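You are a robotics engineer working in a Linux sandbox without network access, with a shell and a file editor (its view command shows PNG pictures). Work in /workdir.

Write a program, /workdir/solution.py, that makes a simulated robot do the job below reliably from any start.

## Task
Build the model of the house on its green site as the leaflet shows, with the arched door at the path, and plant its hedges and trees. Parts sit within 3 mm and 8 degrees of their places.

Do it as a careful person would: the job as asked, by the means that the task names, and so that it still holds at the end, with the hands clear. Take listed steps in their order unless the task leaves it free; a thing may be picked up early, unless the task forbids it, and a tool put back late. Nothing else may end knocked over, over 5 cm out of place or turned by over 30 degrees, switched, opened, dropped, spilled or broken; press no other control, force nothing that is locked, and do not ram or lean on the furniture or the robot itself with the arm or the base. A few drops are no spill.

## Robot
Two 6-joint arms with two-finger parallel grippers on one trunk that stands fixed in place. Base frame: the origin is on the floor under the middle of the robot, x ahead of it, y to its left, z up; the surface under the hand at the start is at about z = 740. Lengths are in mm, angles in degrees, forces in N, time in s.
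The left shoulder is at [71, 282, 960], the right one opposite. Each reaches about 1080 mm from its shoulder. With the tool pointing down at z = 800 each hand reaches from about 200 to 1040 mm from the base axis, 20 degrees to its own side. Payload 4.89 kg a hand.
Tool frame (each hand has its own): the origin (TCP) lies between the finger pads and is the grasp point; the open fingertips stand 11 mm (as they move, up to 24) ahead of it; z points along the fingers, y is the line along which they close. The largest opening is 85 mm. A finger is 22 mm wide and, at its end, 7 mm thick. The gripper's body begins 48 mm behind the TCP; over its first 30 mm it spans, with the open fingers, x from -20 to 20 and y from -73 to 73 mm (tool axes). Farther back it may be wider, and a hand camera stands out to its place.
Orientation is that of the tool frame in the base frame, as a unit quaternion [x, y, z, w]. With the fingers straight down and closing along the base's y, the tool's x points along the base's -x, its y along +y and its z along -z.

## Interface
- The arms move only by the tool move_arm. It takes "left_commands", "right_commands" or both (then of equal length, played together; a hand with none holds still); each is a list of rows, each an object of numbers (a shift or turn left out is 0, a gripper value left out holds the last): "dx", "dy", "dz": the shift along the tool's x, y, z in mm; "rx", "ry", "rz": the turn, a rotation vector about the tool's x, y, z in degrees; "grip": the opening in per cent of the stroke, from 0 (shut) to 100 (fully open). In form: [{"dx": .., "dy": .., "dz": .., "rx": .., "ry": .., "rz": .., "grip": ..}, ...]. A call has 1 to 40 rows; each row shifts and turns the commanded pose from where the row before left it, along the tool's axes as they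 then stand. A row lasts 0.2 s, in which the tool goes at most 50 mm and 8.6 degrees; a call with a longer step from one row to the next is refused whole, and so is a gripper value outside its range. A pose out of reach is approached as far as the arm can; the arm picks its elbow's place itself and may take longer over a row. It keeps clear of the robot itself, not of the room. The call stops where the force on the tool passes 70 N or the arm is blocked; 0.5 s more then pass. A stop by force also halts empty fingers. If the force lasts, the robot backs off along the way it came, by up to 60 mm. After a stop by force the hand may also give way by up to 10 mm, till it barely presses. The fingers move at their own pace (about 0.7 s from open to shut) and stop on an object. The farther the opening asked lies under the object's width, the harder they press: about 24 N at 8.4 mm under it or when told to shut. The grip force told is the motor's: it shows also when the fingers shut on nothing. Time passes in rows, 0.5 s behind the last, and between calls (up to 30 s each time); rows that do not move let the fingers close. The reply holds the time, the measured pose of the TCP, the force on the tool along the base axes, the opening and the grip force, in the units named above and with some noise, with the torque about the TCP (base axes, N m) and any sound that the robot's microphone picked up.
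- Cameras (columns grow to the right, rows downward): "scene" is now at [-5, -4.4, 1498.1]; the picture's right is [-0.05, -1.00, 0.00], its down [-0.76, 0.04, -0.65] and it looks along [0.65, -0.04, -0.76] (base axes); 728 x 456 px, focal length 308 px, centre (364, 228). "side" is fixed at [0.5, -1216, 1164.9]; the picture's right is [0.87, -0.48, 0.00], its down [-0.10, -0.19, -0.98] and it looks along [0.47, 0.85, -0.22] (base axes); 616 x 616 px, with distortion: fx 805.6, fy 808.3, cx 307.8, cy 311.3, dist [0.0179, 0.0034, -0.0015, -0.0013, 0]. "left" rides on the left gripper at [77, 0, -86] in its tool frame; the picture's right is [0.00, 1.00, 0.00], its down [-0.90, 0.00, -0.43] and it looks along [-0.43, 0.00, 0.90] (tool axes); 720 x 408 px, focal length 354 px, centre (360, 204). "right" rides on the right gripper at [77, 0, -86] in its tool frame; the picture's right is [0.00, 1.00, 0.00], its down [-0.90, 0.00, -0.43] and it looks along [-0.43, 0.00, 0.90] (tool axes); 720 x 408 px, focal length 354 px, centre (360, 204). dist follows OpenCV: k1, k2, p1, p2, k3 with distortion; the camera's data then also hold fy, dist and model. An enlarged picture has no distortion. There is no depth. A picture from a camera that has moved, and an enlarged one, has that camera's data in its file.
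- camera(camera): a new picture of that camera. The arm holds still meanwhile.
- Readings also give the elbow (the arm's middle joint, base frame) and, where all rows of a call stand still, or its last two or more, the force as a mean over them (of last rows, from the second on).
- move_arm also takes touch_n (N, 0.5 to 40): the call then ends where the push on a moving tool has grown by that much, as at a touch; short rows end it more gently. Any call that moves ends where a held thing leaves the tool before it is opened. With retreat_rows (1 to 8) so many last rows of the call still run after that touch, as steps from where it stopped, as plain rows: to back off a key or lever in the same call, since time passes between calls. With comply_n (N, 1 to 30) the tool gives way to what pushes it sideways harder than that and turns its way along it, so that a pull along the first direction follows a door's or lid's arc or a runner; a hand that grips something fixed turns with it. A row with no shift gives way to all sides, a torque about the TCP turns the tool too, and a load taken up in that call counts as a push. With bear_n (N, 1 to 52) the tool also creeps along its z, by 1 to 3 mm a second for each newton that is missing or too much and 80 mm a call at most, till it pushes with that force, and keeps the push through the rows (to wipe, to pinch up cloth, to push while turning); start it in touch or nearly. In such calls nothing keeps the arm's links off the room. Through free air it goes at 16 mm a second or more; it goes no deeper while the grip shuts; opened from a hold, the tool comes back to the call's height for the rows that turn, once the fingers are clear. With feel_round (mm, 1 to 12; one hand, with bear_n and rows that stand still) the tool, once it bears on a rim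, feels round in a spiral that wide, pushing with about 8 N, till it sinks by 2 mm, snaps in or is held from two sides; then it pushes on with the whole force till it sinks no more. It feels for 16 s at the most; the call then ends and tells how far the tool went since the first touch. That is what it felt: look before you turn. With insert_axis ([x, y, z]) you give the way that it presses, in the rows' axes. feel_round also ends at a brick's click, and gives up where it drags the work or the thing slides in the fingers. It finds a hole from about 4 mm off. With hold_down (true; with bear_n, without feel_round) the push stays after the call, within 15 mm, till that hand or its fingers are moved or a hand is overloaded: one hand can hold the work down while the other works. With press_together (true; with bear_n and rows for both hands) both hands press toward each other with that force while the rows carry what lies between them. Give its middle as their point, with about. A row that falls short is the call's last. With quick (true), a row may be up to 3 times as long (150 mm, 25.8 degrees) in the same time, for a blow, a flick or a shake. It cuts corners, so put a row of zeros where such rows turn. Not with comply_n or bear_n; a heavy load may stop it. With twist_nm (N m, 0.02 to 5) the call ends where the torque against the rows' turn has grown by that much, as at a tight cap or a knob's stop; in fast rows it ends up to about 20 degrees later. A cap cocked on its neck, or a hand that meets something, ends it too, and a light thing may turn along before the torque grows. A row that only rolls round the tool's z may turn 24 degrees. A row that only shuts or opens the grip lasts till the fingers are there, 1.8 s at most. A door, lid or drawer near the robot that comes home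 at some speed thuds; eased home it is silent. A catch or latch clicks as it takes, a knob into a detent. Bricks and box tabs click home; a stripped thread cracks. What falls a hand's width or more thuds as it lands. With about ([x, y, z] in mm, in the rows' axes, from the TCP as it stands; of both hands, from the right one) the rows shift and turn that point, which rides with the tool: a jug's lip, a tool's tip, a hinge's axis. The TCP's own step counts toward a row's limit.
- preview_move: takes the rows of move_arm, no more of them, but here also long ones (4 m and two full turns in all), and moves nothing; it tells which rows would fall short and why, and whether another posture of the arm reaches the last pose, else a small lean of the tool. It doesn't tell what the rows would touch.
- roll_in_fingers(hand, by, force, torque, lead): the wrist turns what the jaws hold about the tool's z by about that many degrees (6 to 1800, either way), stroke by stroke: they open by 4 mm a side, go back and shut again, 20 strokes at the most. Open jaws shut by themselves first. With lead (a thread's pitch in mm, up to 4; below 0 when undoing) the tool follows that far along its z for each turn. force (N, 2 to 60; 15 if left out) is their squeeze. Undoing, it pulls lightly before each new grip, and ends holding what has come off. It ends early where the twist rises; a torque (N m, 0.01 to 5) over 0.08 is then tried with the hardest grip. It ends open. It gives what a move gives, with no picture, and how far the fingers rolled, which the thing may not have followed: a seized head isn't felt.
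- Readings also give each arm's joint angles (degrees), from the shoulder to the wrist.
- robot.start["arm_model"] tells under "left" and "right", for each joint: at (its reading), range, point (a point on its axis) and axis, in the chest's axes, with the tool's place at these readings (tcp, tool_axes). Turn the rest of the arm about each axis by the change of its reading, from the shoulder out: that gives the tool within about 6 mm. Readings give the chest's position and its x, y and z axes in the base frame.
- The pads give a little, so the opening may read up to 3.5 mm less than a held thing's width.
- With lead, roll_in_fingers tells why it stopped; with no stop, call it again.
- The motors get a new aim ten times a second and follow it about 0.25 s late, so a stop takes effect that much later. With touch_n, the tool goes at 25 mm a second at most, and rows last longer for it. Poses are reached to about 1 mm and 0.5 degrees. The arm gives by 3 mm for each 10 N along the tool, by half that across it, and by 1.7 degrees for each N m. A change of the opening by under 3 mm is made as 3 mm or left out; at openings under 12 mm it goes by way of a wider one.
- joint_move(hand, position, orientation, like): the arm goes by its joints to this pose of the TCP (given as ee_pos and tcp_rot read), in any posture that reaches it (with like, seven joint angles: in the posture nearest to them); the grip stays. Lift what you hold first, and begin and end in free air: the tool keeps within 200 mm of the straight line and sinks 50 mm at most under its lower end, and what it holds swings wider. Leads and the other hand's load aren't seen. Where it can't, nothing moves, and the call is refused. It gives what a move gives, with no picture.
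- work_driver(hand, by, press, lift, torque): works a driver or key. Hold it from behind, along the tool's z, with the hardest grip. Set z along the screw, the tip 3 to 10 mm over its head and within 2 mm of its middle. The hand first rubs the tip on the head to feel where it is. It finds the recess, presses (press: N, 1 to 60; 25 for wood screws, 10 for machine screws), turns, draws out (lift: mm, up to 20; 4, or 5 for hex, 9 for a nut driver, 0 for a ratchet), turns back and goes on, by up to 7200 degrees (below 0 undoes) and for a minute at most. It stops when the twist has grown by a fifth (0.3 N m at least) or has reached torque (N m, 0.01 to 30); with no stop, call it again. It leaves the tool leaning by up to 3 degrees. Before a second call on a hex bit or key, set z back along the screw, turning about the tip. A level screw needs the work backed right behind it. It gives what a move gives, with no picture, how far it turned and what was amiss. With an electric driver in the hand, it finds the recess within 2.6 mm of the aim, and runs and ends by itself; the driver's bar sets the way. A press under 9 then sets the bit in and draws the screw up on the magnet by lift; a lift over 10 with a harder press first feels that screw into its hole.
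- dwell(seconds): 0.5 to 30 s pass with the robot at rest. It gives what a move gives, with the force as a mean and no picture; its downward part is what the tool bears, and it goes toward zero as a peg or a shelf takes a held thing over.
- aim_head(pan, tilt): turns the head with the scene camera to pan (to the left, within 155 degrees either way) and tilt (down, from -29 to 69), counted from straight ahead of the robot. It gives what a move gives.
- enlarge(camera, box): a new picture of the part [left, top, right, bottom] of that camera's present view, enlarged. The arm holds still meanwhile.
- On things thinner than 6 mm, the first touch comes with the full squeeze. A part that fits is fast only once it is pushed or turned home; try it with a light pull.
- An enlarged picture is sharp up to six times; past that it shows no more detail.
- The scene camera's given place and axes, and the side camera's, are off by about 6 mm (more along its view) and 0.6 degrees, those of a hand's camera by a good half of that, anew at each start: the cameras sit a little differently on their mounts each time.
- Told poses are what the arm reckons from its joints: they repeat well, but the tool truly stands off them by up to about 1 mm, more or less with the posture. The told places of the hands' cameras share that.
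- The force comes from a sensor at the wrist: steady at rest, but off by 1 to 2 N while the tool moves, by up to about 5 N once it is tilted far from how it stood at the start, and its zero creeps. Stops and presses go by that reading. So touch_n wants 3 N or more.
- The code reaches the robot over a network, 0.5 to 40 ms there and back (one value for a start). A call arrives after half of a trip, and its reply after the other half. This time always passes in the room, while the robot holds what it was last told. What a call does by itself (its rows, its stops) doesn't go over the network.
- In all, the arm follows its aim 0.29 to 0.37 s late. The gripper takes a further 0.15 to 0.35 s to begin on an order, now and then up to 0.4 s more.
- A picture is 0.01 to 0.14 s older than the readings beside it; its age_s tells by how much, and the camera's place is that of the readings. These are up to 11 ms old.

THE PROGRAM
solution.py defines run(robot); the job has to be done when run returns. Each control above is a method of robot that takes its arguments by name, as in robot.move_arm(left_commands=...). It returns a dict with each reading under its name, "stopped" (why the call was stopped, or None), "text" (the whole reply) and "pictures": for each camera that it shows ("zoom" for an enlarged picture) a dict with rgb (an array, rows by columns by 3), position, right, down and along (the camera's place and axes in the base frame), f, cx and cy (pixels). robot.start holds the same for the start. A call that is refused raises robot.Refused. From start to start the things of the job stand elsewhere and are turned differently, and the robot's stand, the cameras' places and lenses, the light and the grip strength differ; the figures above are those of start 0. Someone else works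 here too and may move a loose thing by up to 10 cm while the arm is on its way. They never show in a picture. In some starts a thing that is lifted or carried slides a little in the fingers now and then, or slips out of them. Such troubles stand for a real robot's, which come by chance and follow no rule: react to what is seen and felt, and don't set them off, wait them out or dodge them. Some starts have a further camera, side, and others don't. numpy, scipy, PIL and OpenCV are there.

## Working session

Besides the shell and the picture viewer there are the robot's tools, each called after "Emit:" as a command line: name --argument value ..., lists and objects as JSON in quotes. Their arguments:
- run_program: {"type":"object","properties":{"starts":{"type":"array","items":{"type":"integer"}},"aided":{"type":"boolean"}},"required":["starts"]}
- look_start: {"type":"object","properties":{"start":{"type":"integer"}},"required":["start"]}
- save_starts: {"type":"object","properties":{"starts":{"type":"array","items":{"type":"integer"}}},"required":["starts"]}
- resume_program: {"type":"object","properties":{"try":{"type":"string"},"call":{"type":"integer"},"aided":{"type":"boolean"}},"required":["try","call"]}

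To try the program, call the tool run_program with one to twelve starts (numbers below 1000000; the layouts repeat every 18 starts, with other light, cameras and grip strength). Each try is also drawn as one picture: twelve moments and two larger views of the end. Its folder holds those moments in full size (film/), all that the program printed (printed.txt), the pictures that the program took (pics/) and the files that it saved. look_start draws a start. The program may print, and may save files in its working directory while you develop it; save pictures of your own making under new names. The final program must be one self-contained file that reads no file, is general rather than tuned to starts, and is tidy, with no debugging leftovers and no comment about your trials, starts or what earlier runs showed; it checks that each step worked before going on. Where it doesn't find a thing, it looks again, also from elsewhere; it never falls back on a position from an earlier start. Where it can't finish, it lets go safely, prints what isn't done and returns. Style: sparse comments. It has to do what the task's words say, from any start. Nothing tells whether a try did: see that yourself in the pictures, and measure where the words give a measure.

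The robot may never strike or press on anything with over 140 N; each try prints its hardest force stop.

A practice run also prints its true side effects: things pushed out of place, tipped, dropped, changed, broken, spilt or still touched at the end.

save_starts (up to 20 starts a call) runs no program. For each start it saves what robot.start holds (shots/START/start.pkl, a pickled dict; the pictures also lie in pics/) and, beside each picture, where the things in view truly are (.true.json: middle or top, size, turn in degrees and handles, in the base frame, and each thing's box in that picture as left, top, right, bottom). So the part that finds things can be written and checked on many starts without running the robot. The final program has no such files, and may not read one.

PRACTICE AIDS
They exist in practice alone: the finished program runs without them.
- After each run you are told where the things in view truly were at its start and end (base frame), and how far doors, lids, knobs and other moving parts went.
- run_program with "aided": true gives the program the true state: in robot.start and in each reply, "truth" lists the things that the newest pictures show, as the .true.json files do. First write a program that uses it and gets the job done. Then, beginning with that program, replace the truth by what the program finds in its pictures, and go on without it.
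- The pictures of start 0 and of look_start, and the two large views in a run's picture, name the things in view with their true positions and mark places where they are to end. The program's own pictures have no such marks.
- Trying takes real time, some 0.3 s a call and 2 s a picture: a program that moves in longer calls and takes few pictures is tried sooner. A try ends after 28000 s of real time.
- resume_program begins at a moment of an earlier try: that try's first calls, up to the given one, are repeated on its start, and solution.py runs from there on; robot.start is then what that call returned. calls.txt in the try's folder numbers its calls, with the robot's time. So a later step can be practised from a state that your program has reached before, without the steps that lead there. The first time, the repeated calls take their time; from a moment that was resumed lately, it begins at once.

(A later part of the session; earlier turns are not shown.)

```bash
cd /workdir; ls; wc -l src/*.py; cat build.sh; cat src/a_core.py
```

```text
__pycache__
build.sh
cal7.pkl
cal7b.pkl
col.py
colours.pkl
colours2.pkl
dev.py
dimfit.py
ed.py
ev.py
exp_base.py
explore_base.py
fit2.py
fit3.py
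fit3h.py
fit_site.py
lg.sh
lib.py
m1.py
m2.py
m3.py
m4.py
ov.py
pics
runs
shots
snap.py
solution.py
src
src_v1
start0
t.py
tl.py
tools.py
v
x_collect.py
x_debug.py
  549 src/a_core.py
  155 src/b_models.py
   97 src/b_parts.py
  204 src/c_find.py
  196 src/d_arms.py
  159 src/e_plan.py
  287 src/f_bench.py
  311 src/g_build.py
 1958 total
#!/bin/bash
# build.sh: debug build; build.sh final: the plain program
cd /workdir; cat src/[a-z]_*.py snap.py > lib.py
if [ "$1" = final ]; then cat src/[a-z]_*.py > solution.py; else cat lib.py x_debug.py > solution.py; fi
python3 -m py_compile solution.py
"""Builds the house model: finds each part by fitting its 3D shape to pictures, then sets it in by sight and touch."""
import copy
import itertools
from collections import Counter, namedtuple
from functools import cached_property, lru_cache

import cv2
import numpy as np
from scipy.spatial import ConvexHull, cKDTree
from scipy.spatial.transform import Rotation

X, Y, Z = np.eye(3)


# ---------------------------------------------------------------- poses

def unit(v):
    v = np.asarray(v, float)
    return v / np.maximum(np.linalg.norm(v, axis=-1, keepdims=True), 1e-12)


def shift(*v):
    T = np.eye(4)
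    T[:3, 3] = v[0] if len(v) == 1 else v
    return T


def turn(axis, degrees):
    T = np.eye(4)
    T[:3, :3] = cv2.Rodrigues(unit(axis) * np.radians(degrees))[0]
    return T


def inv(T):
    out = np.eye(4)
    out[:3, :3] = T[:3, :3].T
    out[:3, 3] = -T[:3, :3].T @ T[:3, 3]
    return out


def apply(T, points):
    return np.asarray(points, float) @ T[:3, :3].T + T[:3, 3]


def twist(T):
    """Shift in mm and rotation vector in degrees."""
    return np.r_[T[:3, 3], Rotation.from_matrix(T[:3, :3]).as_rotvec(degrees=True)]


def untwist(v):
    T = shift(v[:3])
    T[:3, :3] = cv2.Rodrigues(np.radians(v[3:]))[0]
    return T


def adjoint(T):
    """Takes a twist in T's own frame to the frame that T is given in."""
    R = T[:3, :3]
    return np.block([[R, np.cross(np.eye(3), np.radians(T[:3, 3])) @ R], [0 * R, R]])


def gap(A, B):
    v = twist(inv(A) @ B)
    return np.linalg.norm(v[:3]), np.linalg.norm(v[3:])


def angle(a, b):
    return np.degrees(np.arccos(np.clip(unit(a) @ unit(b), -1, 1)))


def align(a, b):
    """The smallest rotation that takes direction a to b."""
    axis = np.cross(a, b)
    return turn(axis if np.linalg.norm(axis) > 1e-9 else np.cross(a, [0.3, 0.5, 0.8]), angle(a, b))


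def heading(v):
    return np.degrees(np.arctan2(v[1], v[0]))


def placed(T, point):
    out = T.copy()
    out[:3, 3] = point
    return out


class Frame:
    """A pose that a fit may adjust, given relative to its parent; a fit draws it toward its anchor."""

    def __init__(self, T=None, parent=None):
        self.T = np.eye(4) if T is None else T.copy()
        self.parent = parent
        self.anchor = None

    @property
    def world(self):
        return self.T if self.parent is None else self.parent.world @ self.T

    def chain(self):
        return [self] + (self.parent.chain() if self.parent else [])


# ---------------------------------------------------------------- shapes

def hull_planes(points):
    return np.unique(ConvexHull(points).equations.round(5), axis=0)


def corners(x, y, z):
    return np.array(list(itertools.product(x, y, z)), float)


def span(middle, size):
    return middle - size / 2, middle + size / 2


class Shape:
    """Convex solids that hide things, edge points to fit, and coloured surface points."""

    def __init__(self, colour=None):
        self.colour = colour
        self.solids = []
        self.edges = np.zeros((0, 14))  # point, direction, two face normals, sharp, number
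        self.skin = np.zeros((0, 6))  # point, normal
        self.paint = np.zeros(0, 'U8')

    def solid(self, points):
        points = np.asarray(points, float)
        middle = (points.min(0) + points.max(0)) / 2
        self.solids.append((hull_planes(points), middle, np.linalg.norm(points - middle, axis=1).max(), points))
        return self

    def edge(self, a, b, n1, n2=None, sharp=True, trim=1.0, joined=False):
        a, b = np.asarray(a, float), np.asarray(b, float)
        length = np.linalg.norm(b - a)
        trim = min(trim, length / 3)
        count = max(1, int(round(length - 2 * trim)))
        at = (trim + (np.arange(count) + 0.5) * (length - 2 * trim) / count) / length
        number = self.edges[-1, 13] + (not joined) if len(self.edges) else 0
        rest = np.r_[unit(b - a), unit(n1), unit(n1 if n2 is None else n2), sharp, number]
        self.edges = np.vstack([self.edges, np.c_[a + at[:, None] * (b - a), np.tile(rest, (count, 1))]])
        return self

    def outline(self, points, normal, closed=True):
        points = list(points)
        for a, b in zip(points, points[1:] + points[:1] * closed):
            self.edge(a, b, normal)
        return self

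    def rect(self, x, y, z):
        return self.outline([(x[0], y[0], z), (x[1], y[0], z), (x[1], y[1], z), (x[0], y[1], z)], Z)

    def ring(self, x, y, z, r, first=(0, 1), second=(0, 1), sharp=True):
        """A circle about z between two faces, each given by the outward and upward parts of its normal."""
        for k in range(24):
            a, b, m = (np.array([np.cos(t), np.sin(t), 0]) for t in (np.array([0, 1, 0.5]) + k) * np.pi / 12)
            normals = [m * out + Z * up for out, up in (first, second)]
            self.edge((x, y, z) + a * r * 1.005, (x, y, z) + b * r * 1.005, *normals, sharp, 0, k > 0)
        return self

    def dots(self, points, normals, colour):
        points = np.reshape(points, (-1, 3))
        if colour:
            self.skin = np.vstack([self.skin, np.c_[points, np.broadcast_to(normals, points.shape)]])
            self.paint = np.r_[self.paint, [colour] * len(points)]
        return self

    def patch(self, x, y, z, normal, colour):
        def spread(lo, hi):
            count = int(np.clip((hi - lo) // 6, 1, 7))
            return lo + (np.arange(count) + 0.5) * (hi - lo) / count
        return self.dots(corners(spread(*x), spread(*y), spread(*z)), normal, colour)

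    def box(self, x, y, z, colour=None, foot=True):
        limits = np.array([x, y, z], float)
        self.solid(corners(x, y, z))
        for k in range(3):
            i, j = (k + 1) % 3, (k + 2) % 3
            for si, sj in itertools.product((0, 1), repeat=2):
                a = limits[:, 0].copy()
                a[i], a[j] = limits[i, si], limits[j, sj]
                b = a.copy()
                b[k] = limits[k, 1]
                if foot or b[2] > limits[2, 0]:
                    self.edge(a, b, np.eye(3)[i] * (2 * si - 1), np.eye(3)[j] * (2 * sj - 1))
            for side in (0, 1):
                face = limits.copy()
                face[k] = limits[k, side]
                self.patch(*face, np.eye(3)[k] * (2 * side - 1), colour)
        return self

    def lathe(self, profile, colour=None, rims=(True, True)):
        """A convex body of revolution about z from (z, radius) pairs."""
        t = np.arange(36) * np.pi / 18
        out = np.c_[np.cos(t), np.sin(t), 0 * t]
        self.solid([d * r + Z * z for z, r in profile for d in out[::3]])
        for (z0, r0), (z1, r1) in zip(profile, profile[1:]):
            normals = unit((out + np.roll(out, 1, 0)) / 2 * (z1 - z0) + Z * (r0 - r1))
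            for k, d in enumerate(out):
                self.edge(d * r0 + Z * z0, d * r1 + Z * z1, normals[k], normals[(k + 1) % 36], False, 0.6, k > 0)
            count = max(1, int((z1 - z0) // 8))
            for f in (np.arange(count) + 0.5) / count:
                self.dots(out[::4] * (r0 + f * (r1 - r0)) + Z * (z0 + f * (z1 - z0)), normals[::4], colour)
        for (z0, r0), (z1, r1), (z2, r2) in zip(profile, profile[1:], profile[2:]):
            self.ring(0, 0, z1, r1, (z1 - z0, r0 - r1), (z2 - z1, r1 - r2), False)
        for wanted, (z, r), up in zip(rims, (profile[0], profile[-1]), (-1, 1)):
            if wanted:
                self.ring(0, 0, z, r, (0, up), (1, 0)).dots((0, 0, z), up * Z, colour)
        return self

    @cached_property
    def hull(self):
        return np.vstack([solid[3] for solid in self.solids])

    @cached_property
    def bounds(self):
        return np.array([self.hull.min(0), self.hull.max(0)])

    @cached_property
    def middle(self):
        return self.bounds.mean(0)

    @cached_property
    def radius(self):
        return np.linalg.norm(self.hull - self.middle, axis=1).max()

    @cached_property
    def cloud(self):
        """Points along the edges of the solids, and their middles."""
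        out = []
        for _, _, radius, points in self.solids:
            for i, j in {tuple(sorted(p)) for face in ConvexHull(points).simplices for p in itertools.combinations(face, 2)}:
                count = int(np.linalg.norm(points[i] - points[j]) / max(4, radius / 12)) + 2
                out.append(np.linspace(points[i], points[j], count))
            out.append([points.mean(0)])
        out = np.vstack(out)
        return out[np.unique((out / 2).round(), axis=0, return_index=True)[1]]

    def distance(self, points, limit):
        """The least distance of the points from the solids, negative inside; limit at the most."""
        points = points[(np.abs(points - self.middle) < self.bounds[1] - self.middle + max(limit, 0)).all(1)]
        for planes, middle, radius, _ in self.solids if len(points) else ():
            to = points - middle
            near = points[np.einsum('ij,ij->i', to, to) < (radius + max(limit, 0)) ** 2]
            if len(near):
                limit = min(limit, (near @ planes[:, :3].T + planes[:, 3]).max(1).min())
        return limit


class Body(Frame):
    def __init__(self, shape, T=None, parent=None):
        super().__init__(T, parent)
        self.shape = shape

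    @property
    def middle(self):
        return apply(self.world, self.shape.middle)


def clearance(shape, T, bodies, limit=10.0):
    """The least gap between a shape at T and the bodies; limit at the most."""
    for body in bodies:
        other, to_other = body.shape, inv(body.world) @ T
        hull, (low, high) = apply(to_other, shape.hull), other.bounds
        if max((hull.min(0) - high).max(), (low - hull.max(0)).max()) < max(limit, 0):
            limit = other.distance(apply(to_other, shape.cloud), limit)
            limit = shape.distance(apply(inv(to_other), other.cloud), limit)
    return limit


def hidden(points, eye, bodies, skip=0.7):
    """Which of the points are hidden from the eye by the bodies."""
    out = np.zeros(len(points), bool)
    ways = eye - points
    far = np.linalg.norm(ways, axis=1)
    ways = ways / far[:, None]
    for body in bodies:
        W = body.world
        p, d = apply(inv(W), points), ways @ W[:3, :3]
        for planes, middle, radius, _ in body.shape.solids:
            to = middle - p
            along = (to * d).sum(1)
            near = np.flatnonzero(((to * to).sum(1) - along ** 2 < radius ** 2) & (along > -radius) & ~out)
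            if len(near):
                height = p[near] @ planes[:, :3].T + planes[:, 3] + 0.15
                rate = d[near] @ planes[:, :3].T
                t = -height / np.where(np.abs(rate) < 1e-9, 1e-9, rate)
                enter = np.maximum(np.where(rate <= -1e-9, t, -np.inf).max(1), skip)
                leave = np.minimum(np.where(rate > -1e-9, t, np.inf).min(1), far[near])
                out[near[leave > enter]] = True
    return out


# ---------------------------------------------------------------- pictures

# Log red and log blue over green, and log brightness, all against white: in the shade, in the light, and their spreads.
PAINTS = {
    'lawn': ((-0.12, -0.8, -0.9), (-0.28, -0.75, -0.2), (0.14, 0.22)),
    'white': ((0.3, -0.22, -1.1), (0, 0.04, -0.1), (0.12, 0.14)),
    'stone': ((0.53, -0.2, -1.9), (0.1, 0, -0.7), (0.12, 0.14)),
    'rust': ((1.05, -0.35, -1.9), (0.65, -0.8, -0.5), (0.19, 0.24)),
    'blue': ((0.03, 0.26, -1.6), (-0.41, 0.42, -0.3), (0.2, 0.18)),
    'tan': ((0.35, -0.47, -1.1), (0.14, -0.3, -0.2), (0.13, 0.17)),
    'oak': ((0.48, -0.52, -1.3), (0.22, -0.48, -0.2), (0.15, 0.21)),
    'brick': ((1.27, -0.13, -1.9), (1.14, -0.4, -0.4), (0.28, 0.23)),
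    'leaf': ((-0.02, -0.5, -2.6), (-0.35, -0.65, -1), (0.19, 0.26)),
    'crown': ((-0.12, -0.85, -2.2), (-0.56, -0.9, -0.7), (0.18, 0.25)),
    'slate': ((0.54, -0.03, -2.5), (0.17, 0.08, -1.15), (0.11, 0.11)),
    'bark': ((0.7, -0.1, -2.9), (0.65, -0.3, -1.5), (0.3, 0.3)),
    'dark': ((0.3, 0, -4), (0.3, 0, -1.8), (0.6, 0.6)),
}


class Mount(Frame):
    """How a camera truly sits, and what white looks like to it."""

    def __init__(self, T=None):
        super().__init__(T)
        self.anchor = np.eye(4)
        self.white = np.array([0.06, -0.13])


class View:
    """One picture; its camera is the told pose, then a slack of its own, then the mount's correction."""

    def __init__(self, picture, mount, covers=(), play=(0.3, 0.03)):
        told = shift(picture['position'])
        told[:3, :3] = Rotation.from_matrix(np.c_[picture['right'], picture['down'], picture['along']]).as_matrix()
        self.slack = Frame(told)
        self.slack.anchor = told
        self.play = np.repeat(play, 3)
        self.mount = mount
        self.f, self.centre = float(picture['f']), np.array([picture['cx'], picture['cy']], float)
        self.rgb = np.ascontiguousarray(np.asarray(picture['rgb'])[:, :, :3])
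        self.covers = list(covers)
        self.cache = {}

    @property
    def size(self):
        return np.array(self.rgb.shape[1::-1])

    @property
    def world(self):
        return self.slack.T @ self.mount.T

    @property
    def eye(self):
        return self.world[:3, 3]

    def project(self, points):
        q = apply(inv(self.world), points)
        return self.centre + self.f * q[..., :2] / np.maximum(q[..., 2:], 1.0)

    def inside(self, uv, margin=2):
        return ((uv > margin) & (uv < self.size - margin)).all(-1)

    def rays(self, uv):
        q = (np.asarray(uv, float) - self.centre) / self.f
        return np.concatenate([q, np.ones_like(q[..., :1])], -1) @ self.world[:3, :3].T

    def ground(self, uv, z):
        rays = self.rays(uv)
        return self.eye + rays * (z - self.eye[2]) / np.minimum(rays[..., 2:], -1e-6)

    def cached(self, key, make):
        if key not in self.cache:
            self.cache[key] = make()
        return self.cache[key]

    @property
    def smooth(self):
        return self.cached('smooth', lambda: cv2.GaussianBlur(self.rgb.astype(np.float32), (0, 0), 0.7))

    @property
    def grain(self):
        def measure():
            step = (self.smooth[:, 2:] - self.smooth[:, :-2])[::3, ::3] / 2
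            return max(0.4, float(np.median(np.linalg.norm(step, axis=-1))))
        return self.cached('grain', measure)

    @property
    def tones(self):
        def measure():
            r, g, b = np.log(self.smooth + 4).transpose(2, 0, 1)
            light = np.maximum(r, np.maximum(g, b))
            return np.dstack([r - g, b - g, light - np.percentile(light[::4, ::4], 90)])
        return self.cached('tones', measure)

    def likeness(self, paint):
        """How much each pixel looks like the paint, from 0 to 1."""
        def measure():
            shade, light, spreads = map(np.array, PAINTS[paint])
            bright = self.tones[..., 2]
            lit = np.clip((bright - shade[2]) / (light[2] - shade[2]), 0, 1)[..., None]
            off = (self.tones[..., :2] - self.mount.white - shade[:2] - lit * (light - shade)[:2]) / spreads
            misfit = (off ** 2).sum(-1) + ((bright - np.clip(bright, shade[2] - 0.35, light[2] + 0.65)) / 0.2) ** 2
            return (1 / (1 + (misfit / 2) ** 2)).astype(np.float32)
        return self.cached((paint, *self.mount.white), measure)

    @property
    def ridges(self):
        """For eight directions: how clear an edge facing that way lies within a pixel."""
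        def measure():
            gx, gy = (cv2.Sobel(self.smooth, -1, *d, scale=1 / 8) for d in ((1, 0), (0, 1)))
            xx, yy, xy = (cv2.GaussianBlur(a.sum(-1), (0, 0), 0.7) for a in (gx * gx, gy * gy, gx * gy))
            facing = np.arctan2(2 * xy, xx - yy) / 2
            strength = np.hypot(2 * xy, xx - yy) ** 0.5
            clear = np.clip((strength - 1.3 * self.grain) / (1.5 * self.grain + 0.025 * self.smooth.max(-1)), 0, 1)
            return np.stack([cv2.dilate(clear * np.cos(facing - k * np.pi / 8) ** 8, np.ones((3, 3))) for k in range(8)]).astype(np.float32)
        return self.cached('ridges', measure)

    def scale(self, point):
        """Pixels to the millimetre at a point."""
        return self.f / max(1.0, (point - self.eye) @ self.world[:3, 2])

    def shrunk(self, by):
        steps = int(round(2 * np.log2(max(by, 1))))

        def make():
            small, factor = copy.copy(self), 2 ** (-steps / 2)
            small.rgb = cv2.resize(self.rgb, None, fx=factor, fy=factor, interpolation=cv2.INTER_AREA)
            small.f, small.centre, small.cache = self.f * factor, self.centre * factor, {'grain': max(0.5, self.grain * 0.8)}
            return small
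        return self.cached(steps, make) if steps else self

    def near(self, point, scale):
        """The picture with no more than so many pixels to the millimetre at a point."""
        return self.shrunk(self.scale(point) / scale)

    def shows(self, body):
        return self.inside(self.project(body.middle), -body.shape.radius * self.scale(body.middle) / 2)

    def skin(self, body, others=()):
        """The body's visible coloured points in the picture, and their paints."""
        W = body.world
        points, normals = apply(W, body.shape.skin[:, :3]), body.shape.skin[:, 3:] @ W[:3, :3].T
        uv = self.project(points)
        keep = np.flatnonzero(self.inside(uv) & ((normals * unit(self.eye - points)).sum(1) > 0.2))
        keep = keep[~hidden(points[keep], self.eye, [body, *others, *self.covers], 2.5)]
        return uv[keep], body.shape.paint[keep]

    def sample(self, image, uv):
        flat = (uv.reshape(-1, 2) - 0.5).astype(np.float32)
        flat = np.pad(flat, ((0, -len(flat) % 1024), (0, 0))).reshape(-1, 1024, 2)
        got = cv2.remap(image, flat, None, cv2.INTER_LINEAR, borderMode=cv2.BORDER_REPLICATE)
        return got.reshape(-1, *image.shape[2:])[:uv.size // 2].reshape(uv.shape[:-1] + image.shape[2:])

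    def outline(self, body, others=(), spacing=5.0, apart=2.5):
        """The body's visible edge points: in its own frame, in the picture, their normals there, and edge numbers."""
        W, e = body.world, body.shape.edges
        to_eye = apply(inv(W), self.eye) - e[:, :3]
        first, second = (to_eye * e[:, 6:9]).sum(1) > 0, (to_eye * e[:, 9:12]).sum(1) > 0
        e = e[np.where(e[:, 12] > 0, first | second, first ^ second)]
        uv = self.project(apply(W, e[:, :3]))
        keep = self.inside(uv, 4)
        e, uv = e[keep], uv[keep]
        along = unit(self.project(apply(W, e[:, :3] + 0.1 * e[:, 3:6])) - uv)
        cell = np.floor(uv / min(spacing, 2.5)).astype(np.int64)
        keep = np.unique(e[:, 13].astype(np.int64) * 1000000 + cell[:, 0] * 1000 + cell[:, 1], return_index=True)[1]
        covers = [body] + [b for b in list(others) + self.covers if b is not body]
        keep = keep[~hidden(apply(W, e[keep, :3]), self.eye, covers)]
        e, uv, along = e[keep], uv[keep], along[keep]
        keep = np.ones(len(e), bool)
        if apart and len(e):
            i, j = cKDTree(uv).query_pairs(apart + 1.5, output_type='ndarray').T
            across = np.abs(along[i, 0] * (uv[j] - uv[i])[:, 1] - along[i, 1] * (uv[j] - uv[i])[:, 0])
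            crowded = (e[i, 13] != e[j, 13]) & (np.abs((along[i] * along[j]).sum(1)) > 0.9) & (across > 0.6) & (across < apart)
            keep[i[crowded]] = keep[j[crowded]] = False
        e, uv, along = e[keep], uv[keep], along[keep]
        cell = np.floor(uv / spacing).astype(np.int64)
        keep = np.unique(e[:, 13].astype(np.int64) * 1000000 + cell[:, 0] * 1000 + cell[:, 1], return_index=True)[1]
        return e[keep, :3], uv[keep], along[keep] @ [[0, 1], [-1, 0]], e[keep, 13]

    def steps(self, uv, normals, reach, count=3):
        """Offsets along the normals to the strongest colour steps near each point, and their strengths."""
        s = np.arange(-int(reach) - 2, int(reach) + 3)
        along = normals @ [[0, -1], [1, 0]]
        grid = uv[:, None, None] + s[:, None, None] * normals[:, None, None] + np.array([-1.8, -0.6, 0.6, 1.8])[:, None] * along[:, None, None]
        profile = self.sample(self.smooth, grid).mean(2)
        slope = np.linalg.norm(profile[:, 2:] - profile[:, :-2], axis=-1) / 2
        left, mid, right = slope[:, :-2], slope[:, 1:-1], slope[:, 2:]
        peak = np.where((mid >= left) & (mid > right) & (mid > 1.7 * self.grain), mid, 0)
        peak[peak < 0.15 * peak.max(1, keepdims=True)] = 0
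        offset = s[2:-2] + 0.5 * (left - right) / np.minimum(left - 2 * mid + right, -1e-6)
        best = np.argsort(-peak, 1)[:, :count]
        strength = np.take_along_axis(peak, best, 1) / self.grain
        return np.where(strength > 0, np.take_along_axis(offset, best, 1), 1e3), strength


class Result:
    def __init__(self):
        self.seen = {}  # (view, body): points looked for, points found
        self.spread = {}  # frame: covariance of its twist

    def share(self, body=None, view=None):
        rows = [n for (v, b), n in self.seen.items() if body in (None, b) and view in (None, v)]
        return sum(n[1] for n in rows) / max(1, sum(n[0] for n in rows))

    def found(self, body=None, view=None):
        return sum(n[1] for (v, b), n in self.seen.items() if body in (None, b) and view in (None, v))


def fit(pairs, free, others=(), reaches=(8, 4, 2.5), spacing=5.0):
    """Moves the free frames till the edges of each (view, body) pair lie on the picture's.

    free maps a frame to how far its twist may stray: six deviations, or a 6 x 6 information matrix.
    """
    frames = list(free)
    starts = [f.T.copy() if f.anchor is None else f.anchor for f in frames]
    stiffness = [np.diag(np.asarray(s, float) ** -2) if np.ndim(s) == 1 else s for s in free.values()]
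    size = 6 * len(frames)
    H = np.eye(size)
    result = Result()
    for reach in reaches:
        marks = []
        for view, body in pairs:
            points, uv, normals, _ = view.outline(body, others, spacing)
            if len(points):
                marks.append((view, body, points, uv, normals) + view.steps(uv, normals, reach + 1))
        for round_ in range(6):
            scale = max(0.7, reach * 0.6 * 0.75 ** round_)
            H, g = np.zeros((size, size)), np.zeros(size)
            for view, body, points, uv, normals, offsets, strength in marks:
                P, C = apply(body.world, points), view.world
                q = apply(inv(C), P)
                misses = ((view.project(P) - uv) * normals).sum(1)[:, None] - offsets
                like = np.minimum(strength / 6, 1) * (strength / np.maximum(strength[:, :1], 1e-6)) ** 0.3 / (1 + (misses / scale) ** 2) ** 2
                pick = like.argmax(1)[:, None]
                miss, weight = np.take_along_axis(misses, pick, 1)[:, 0], np.take_along_axis(like, pick, 1)[:, 0]
                pull = np.c_[normals, -(normals * q[:, :2]).sum(1) / q[:, 2]] * (view.f / q[:, 2:]) @ C[:3, :3].T
                J = np.zeros((len(P), size))
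                links = [(f, f.world, 1) for f in body.chain()] + [(view.slack, view.slack.T, -1), (view.mount, C, -1)]
                for frame, W, sign in links:
                    if frame in free:
                        local = sign * pull @ W[:3, :3]
                        k = 6 * frames.index(frame)
                        J[:, k:k + 6] += np.c_[local, np.radians(np.cross(apply(inv(W), P), local))]
                H += J.T @ (J * weight[:, None])
                g += J.T @ (weight * np.clip(miss, -50, 50))
                result.seen[view, body] = len(P), int((np.abs(misses).min(1) < 1.3).sum())
            for k, (frame, start, K) in enumerate(zip(frames, starts, stiffness)):
                H[6 * k:6 * k + 6, 6 * k:6 * k + 6] += K
                g[6 * k:6 * k + 6] += K @ twist(inv(start) @ frame.T)
            if frames:
                for frame, step in zip(frames, np.linalg.solve(H, -g).reshape(-1, 6)):
                    frame.T = frame.T @ untwist(step)
    covariance = np.linalg.inv(H) if frames else H
    result.spread = {f: covariance[6 * k:6 * k + 6, 6 * k:6 * k + 6] for k, f in enumerate(frames)}
    return result
```

```bash
cd /workdir; cat src/b_models.py src/b_parts.py
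```

```text
# ---------------------------------------------------------------- the gripper

DOWN = turn(Y, 180)
CAMERA = shift(77, 0, -86) @ turn(Y, -25.5) @ turn(Z, 90)


def tip(opening):
    """How far the fingertips stand ahead of the TCP."""
    return np.sqrt(57.5 ** 2 - (opening / 2 - 5.7) ** 2) - 33


@lru_cache(None)
def gripper(opening, grow=0.0):
    shape, half, end = Shape(), opening / 2, tip(opening)
    for side in (-1, 1):
        def block(x, y, z):
            return corners((-x - grow, x + grow), np.multiply(y, side), z)
        pad = (half - grow / 2, half + 7 + grow)
        shape.solid(np.r_[block(11, pad, (end - 37.5, end - 2.5)), block(8.5, pad, (end + grow,))])
        shape.solid(block(7, (half + 6, half + 12.5 + grow), (end - 40, end - 6.5 + grow)))
        shape.solid(np.r_[block(13, (half + 1, half + 14), (end - 38,)), block(14, (half + 31 + grow,), (end - 44,)),
                          block(17, (62 + opening / 7,), (-60, -70 - opening / 4)), block(20, (6, 40), (-80,))])
    shape.solid(np.r_[corners((-20, 20), (-20, 20), (-48,)), corners((-20, 20), (-41, 41), (-78, -101))])
    ring = np.array([[np.cos(t), np.sin(t), 0] for t in np.arange(8) * np.pi / 4])
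    shape.solid(np.r_[ring * 40 - Z * 100, ring * 42 - Z * 142, ring * 50 - Z * 200])
    shape.solid(corners((-54, -29), (-17, 17), (-121, -82)))
    if not grow:
        shape.solid(np.r_[corners((64, 92), (-14, 14), (-82,)), corners((38, 100), (-14, 14), (-103, -123))])
    return shape


# ---------------------------------------------------------------- the kit

BOARD, TABLE = -22, -34
STANDS = [(x, 242, 140) for x in (63, 20, -23, -66)] + [(x, 384, 95) for x in (63, 20, -23, -66)] + [(-109, 384, 60)]
COLUMN_HOLES = [(-184.5, 406), (-184.5, 354)]
RACK_HOLES = [(x, -415.6) for x in (5.4, -74.6, -154.6)]


def grooved(shape, z):
    return shape.rect(span(0, 108.5), span(0, 140.5), z).rect(span(0, 95.5), span(0, 127.5), z)


def site_shape():
    """The site's own frame lies on its top, in the middle of the house, with x away from the path."""
    shape = grooved(Shape('lawn').box((-145, 75), (-160, 140), (BOARD, 0)), 0)
    shape.rect(span(0, 56.5), span(38, 22.5), 0).rect(span(0, 60.5), span(-18, 6.5), 0)
    floor = [(-145, -44.2), (-96.2, -44.2), (-96.2, -78.2), (62.3, -78.2), (62.3, 78.2), (-96.2, 78.2), (-96.2, -1.9), (-145, -1.9)]
    shape.outline([(x, y, 0) for x, y in floor], Z, closed=False)
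    for y in (75, -100):
        shape.rect(span(-127, 16.5), span(y, 70.5), 0)
    for x, y in ((-84, 60), (-84, -60), (35, 112), (40, -122), (-45, -122)):
        shape.ring(x, y, 0, 3.6)
    shape.patch((-105, 70), (-155, -85), (0, 0), Z, 'lawn').patch((-105, 70), (85, 135), (0, 0), Z, 'lawn')
    return shape.patch((-92, -60), (-50, 50), (0, 0), Z, 'white').patch((-42, 42), (-8, 20), (0, 0), Z, 'white')


def tray_shape():
    """The board that the site lies on, with the stands for the parts."""
    shape = Shape().box((-240, 90), (-460, 440), (TABLE, BOARD))
    for x, y, length in STANDS:
        shape.box(span(x, 17.5), span(y, length + 8), (BOARD, -11.3))
    return shape.box((-195.5, -173.5), (340, 420), (BOARD, -7.2)).box((-170, 20.5), (-427.7, -403.5), (BOARD, -7.2))


def easel_shape():
    """The leaflet on its stand, with the origin under its lower edge."""
    sheet = np.array([(0, 211, 2), (0, -211, 2), (150, -211, 262), (150, 211, 262)], float)
    normal = unit((-260, 0, 150))
    shape = Shape('white').solid(np.r_[sheet, corners((200,), (-211, 211), (0,))]).outline(sheet, normal)
    return shape.dots([(150 * s, y, 2 + 260 * s) for s in (0.2, 0.5, 0.8) for y in (-204, -120, 120, 204)], normal, 'white')


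def wall_shape(length, height, colour, panes=(), arches=()):
    shape = Shape(colour).box(span(0, length), (-3, 3), (0, height))
    u, z = corners(np.linspace(3 - length / 2, length / 2 - 3, length // 9), (0,), np.linspace(3, height - 3, 8)).T[::2]
    plain = np.ones(len(u), bool)
    for (u0, u1, z0, z1), side in itertools.product(list(panes) + list(arches), (-1, 1)):
        y, r = 3 * side, (u1 - u0) / 2
        if (u0, u1, z0, z1) in arches:
            top = [(u0 + r + r * np.cos(t), y, z1 - r + r * np.sin(t)) for t in np.linspace(0, np.pi, 7)]
        else:
            top = [(u1, y, z1), (u0, y, z1)]
        shape.outline([(u0, y, z0), (u1, y, z0)] + top, Y * side)
        shape.dots(corners((u0 + r / 2, u1 - r / 2), (2 * side,), (0.6 * z0 + 0.4 * z1,)), Y * side, 'dark')
        plain &= (np.abs(u - u0 - r) > r + 1.5) | (z < z0 - 1.5) | (z > z1 + 1.5)
    for side in (-1, 1):
        shape.dots(np.c_[u, 0 * u + 3 * side, z][plain][::2], Y * side, colour)
        shape.patch(span(side * length / 2, 0), (0, 0), (8, height), X * side, colour)
    return shape.patch(span(0, length), (0, 0), (height, height), Z, colour)


def glazing(*bands):
    return [span(u, 22) + band for u in (-27, 0, 27) for band in bands]


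def stairs_shape():
    shape, heights = Shape('oak'), [0] + list(range(13, 56, 7))
    profile = [(-28, 0, 0)]
    for k in range(7):
        x = 8 * k - 28
        shape.solid(corners((x, 28), (-11, 11), heights[k:k + 2]))
        profile += [(x, 0, heights[k + 1]), (x + 8, 0, heights[k + 1])]
        shape.dots((x + 4, 0, heights[k + 1]), Z, 'oak').dots((x, 0, heights[k + 1] - 3.5), -X, 'oak')
        shape.dots((28, 0, heights[k + 1] - 3.5), X, 'oak').dots((x + 4, 0, 0), -Z, 'oak')
        for side in (-1, 1):
            shape.dots(corners((x + 4,), (11 * side,), (5, heights[k + 1] - 4)), Y * side, 'oak')
    profile = np.array(profile + [(28, 0, 0)], float)
    ends = np.roll(profile, -1, 0)
    normals = np.cross(ends - profile, Y)
    for k, (a, b) in enumerate(zip(profile, ends)):
        shape.edge(a - 11 * Y, a + 11 * Y, normals[k - 1], normals[k])
        for side in (-1, 1):
            shape.edge(a + 11 * side * Y, b + 11 * side * Y, normals[k], Y * side)
    return shape


def canopy_shape():
    shape = grooved(Shape('white').box((-96, 60), (-76, 76), (6, 15.5)), 15.5).box((-29, 5), (-11, 11), (15.5, 51), 'tan')
    shape.patch((-92, -58), (-72, 72), (15.5, 15.5), Z, 'white').patch((-44, 44), (-60, 60), (15.5, 15.5), Z, 'white')
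    return shape.solid(corners((-47, 47), (-63, 63), (0, 6)))


def roof_shape():
    shape = Shape('slate').box((-60, 60), (-76, 76), (6, 15), 'slate').box((-14, 14), (-18, 18), (15, 33))
    shape.rect(span(27.8, 18.7), span(45.9, 18.7), 15)
    for y in (-8, 8):
        shape.rect((-10.8, 10.8), span(y, 13.5), 33).dots(corners((-5, 5), (y,), (33,)), Z, 'dark')
    return shape.solid(corners((-47, 47), (-63, 63), (0, 6)))


def hedge_shape():
    ridge = [(-34.3, -5, 24), (34.3, -5, 24), (34.3, 5, 24), (-34.3, 5, 24)]
    shape = Shape('leaf').box((-35, 35), (-8, 8), (0, 20), 'leaf').solid(np.r_[corners((-35, 35), (-8, 8), (20,)), ridge])
    return shape.outline(ridge, Z).patch((-34, 34), (0, 0), (24, 24), Z, 'leaf')


def chimney_shape():
    return Shape('brick').box((-9, 9), (-9, 9), (0, 36), 'brick').lathe([(36, 4.9), (44, 4.25)], None, (False, True))


def pegged(colour, peg=None):
    return Shape(colour).lathe([(0, 2.4), (1.7, 3.5), (11, 3.5)], peg, (True, False))


def column_shape():
    shape = pegged('white').lathe([(11, 7), (15, 7)], 'white').lathe([(15, 5), (66, 5)], 'white', (False, False))
    return shape.lathe([(66, 7), (69, 7)], 'white')


def tree_shape(crown, colour):
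    shape = pegged(colour, 'bark').lathe([(11, 6.5), (13.5, 6.5), (16.6, 3.5)], 'bark', (True, False))
    return shape.lathe([(16.6, 3.5), (crown[0][0], 3.5)], 'bark', (False, False)).lathe(crown, colour, (False, False))


# ---------------------------------------------------------------- the parts

class Kind:
    """A sort of part, with its origin in the middle of its foot and z up.

    order: how many turns about z look alike (0: round); rests: the directions that can point down;
    pinches: (point, closing axis, width, cost); depth: how far it goes in; flips: the axes of half turns
    that are easily overlooked; foot: the size of a square-edged foot.
    """

    def __init__(self, name, shape, order, rests, pinches, depth, flips=(), foot=None):
        self.name, self.shape, self.order, self.depth, self.foot = name, shape, order, depth, foot
        self.rests = [unit(r) for r in rests]
        self.pinches = [(np.array(p, float), axis, width, cost) for p, axis, width, cost in pinches]
        self.alike = [turn(Z, a) for a in np.arange(0, 360, 360 / (order or 24))]
        self.twins = [shift(shape.middle) @ turn(axis, 180) @ shift(-shape.middle) for axis in flips]

    @cached_property
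    def any_way(self):
        """Directions all round that can point down, without those that look alike."""
        out = []
        for polar in range(0, 76 if self.shape.radius > 90 else 181, 15):
            count = int(23.9 * np.sin(np.radians(polar)) / self.order) + 1 if self.order else 1
            out += [apply(turn(Z, 360 * k / count / max(1, self.order)) @ turn(Y, -polar), -Z) for k in range(count)]
        return out

    def nearest(self, T, to):
        """Of the poses that look like T, the one that is turned most like another."""
        if self.order:
            return min((T @ S for S in self.alike), key=lambda A: gap(A, to)[1])
        return placed(align(to[:3, 2], T[:3, 2]) @ to, T[:3, 3])

    def miss(self, T, goal):
        """How far, in mm and degrees, the part at T is from the goal."""
        up = shift(self.shape.middle * Z)
        return gap(self.nearest(T, goal) @ up, goal @ up)


class Part(Body):
    def __init__(self, kind, T):
        super().__init__(kind.shape, T)
        self.kind = kind


def wall(name, length, height, colour, panes=(), arches=(), depth=8):
    end, aside = length / 2 - 13, min(30, length / 2 - 12)
    pinches = [((u, 0, height - 13), Y, 6, min(abs(u) / 4, 8)) for u in sorted({0, -15, 15, -end, end})]
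    pinches += [((u, 0, z), Y, 6, 10) for u, z in ((-end, height / 2), (end, height / 2), (-aside, 13), (aside, 13))]
    pinches += [((u, 0, height / 2), Z, height, 10) for u in (-aside, 0, aside)]
    pinches += [((0, 0, z), X, length, 12) for z in (12, height - 12) if length < 75]
    rests, flips = ([-Z, Y, -Y], (X, Y, Z)) if arches else ([-Z, Y], (X,))
    return Kind(name, wall_shape(length, height, colour, panes, arches), 1 if arches else 2, rests, pinches, depth, flips, (length, 6))


def tree(name, colour, crown, pinches, lying):
    return Kind(name, tree_shape(crown, colour), 0, [-Z, lying], pinches, 11)


SITE = Kind('site', site_shape(), 1, [-Z], [], 0, [Z])
EASEL = Kind('leaflet', easel_shape(), 1, [-Z], [], 0)
PARTITION = wall('partition', 60, 58, 'tan', [(-8, 8, 9, 46)])
STONE = wall('stone wall', 140, 66, 'stone', [(-46, -24, 30, 50), (24, 46, 30, 50)])
ARCHED = wall('arched wall', 140, 66, 'white', arches=[(-41, -19, 21, 56.5), (10, 38, 9, 58.5)])
TALL_GLAZED = wall('tall glazed wall', 95, 66, 'blue', glazing((12, 47), (51, 60)))
SHORT_WHITE = wall('short white wall', 95, 66, 'white', [(-15, 15, 28, 52)])
LONG_SLATTED = wall('long slatted wall', 140, 54, 'rust', depth=7.3)
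LOW_GLAZED = wall('low glazed wall', 95, 54, 'blue', glazing((18, 36), (40, 48)), depth=7.3)
SHORT_SLATTED = wall('short slatted wall', 95, 54, 'rust', depth=7.3)
STAIRS = Kind('staircase', stairs_shape(), 1, [-Z, Y, -Y, X, (-7, 0, 8)],
              [((10, 0, 32), Y, 22, 0), ((8, 0, 22), Y, 22, 1), ((-10, 0, 10), Y, 22, 8), ((18, 0, 10), Y, 22, 8),
               ((0, 0, 6), X, 56, 12), ((23, 0, 27.5), Z, 55, 12)], 6, (Z, Z - X))
COLUMN = Kind('column', column_shape(), 0, [-Z, X, Z], [((0, 0, 60), Y, 14, 0), ((0, 0, 40), Y, 10, 2), ((0, 0, 13), Y, 14, 8)], 11, [X])
CANOPY = Kind('canopy floor', canopy_shape(), 1, [-Z], [((-12, 0, 37), Y, 22, 0), ((-12, 0, 37), X, 34, 3)], 5.3, [Z])
ROOF = Kind('roof', roof_shape(), 1, [-Z], [((0, 0, 24), X, 28, 0), ((0, 0, 24), Y, 36, 0)], 5.2, [Z])
CHIMNEY = Kind('chimney', chimney_shape(), 4, [-Z, X], [((0, 0, 29), Y, 18, 0), ((0, 0, 7), Y, 18, 8)], 7.5, [X])
HEDGE = Kind('hedge', hedge_shape(), 2, [-Z, Y, Z],
             [((u, 0, 14), Y, 16, abs(u) / 3) for u in (0, -12, 12, -22, 22)] + [((0, 0, 14), X, 70, 10)]
             + [((u, 0, 12), Z, 24, 8) for u in (-22, 22)], 6, [X], (70, 16))
ROUND_TREE = tree('round tree', 'crown', [(31, 5), (41.5, 16.9), (52, 19.5), (62, 18.5), (70.5, 12.1), (74, 2)],
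                  [((0, 0, 53), Y, 39, 0)], (0.945, 0, -0.33))
CYPRESS = tree('cypress', 'leaf', [(17.5, 2.5), (31, 10.85), (51, 10.9), (75, 6.9), (92, 1)], [((0, 0, 46), Y, 22, 0)], X)

# The leaflet's order: the kind, what it stands on, and its place there (x, y, height of the rim, turn).
LEAFLET = [
    (PARTITION, None, (0, -18, 0, 0)), (STAIRS, None, (0, 38, 0, 0)),
    (STONE, None, (51, 0, 0, 90)), (ARCHED, None, (-51, 0, 0, -90)),
    (TALL_GLAZED, None, (0, -67, 0, 0)), (SHORT_WHITE, None, (0, 67, 0, 0)),
    (COLUMN, None, (-84, -60, 0, 0)), (COLUMN, None, (-84, 60, 0, 0)),
    (CANOPY, None, (0, 0, 58, 0)),
    (LONG_SLATTED, CANOPY, (51, 0, 15.5, 90)), (LONG_SLATTED, CANOPY, (-51, 0, 15.5, 90)),
    (LOW_GLAZED, CANOPY, (0, -67, 15.5, 0)), (SHORT_SLATTED, CANOPY, (0, 67, 15.5, 0)),
    (ROOF, CANOPY, (0, 0, 62.2, 0)), (CHIMNEY, ROOF, (27.8, 45.9, 15, 0)),
    (CYPRESS, None, (-45, -122, 0, 0)), (ROUND_TREE, None, (35, 112, 0, 0)), (ROUND_TREE, None, (40, -122, 0, 0)),
    (HEDGE, None, (-127, 75, 0, 90)), (HEDGE, None, (-127, -100, 0, 90)),
]
```

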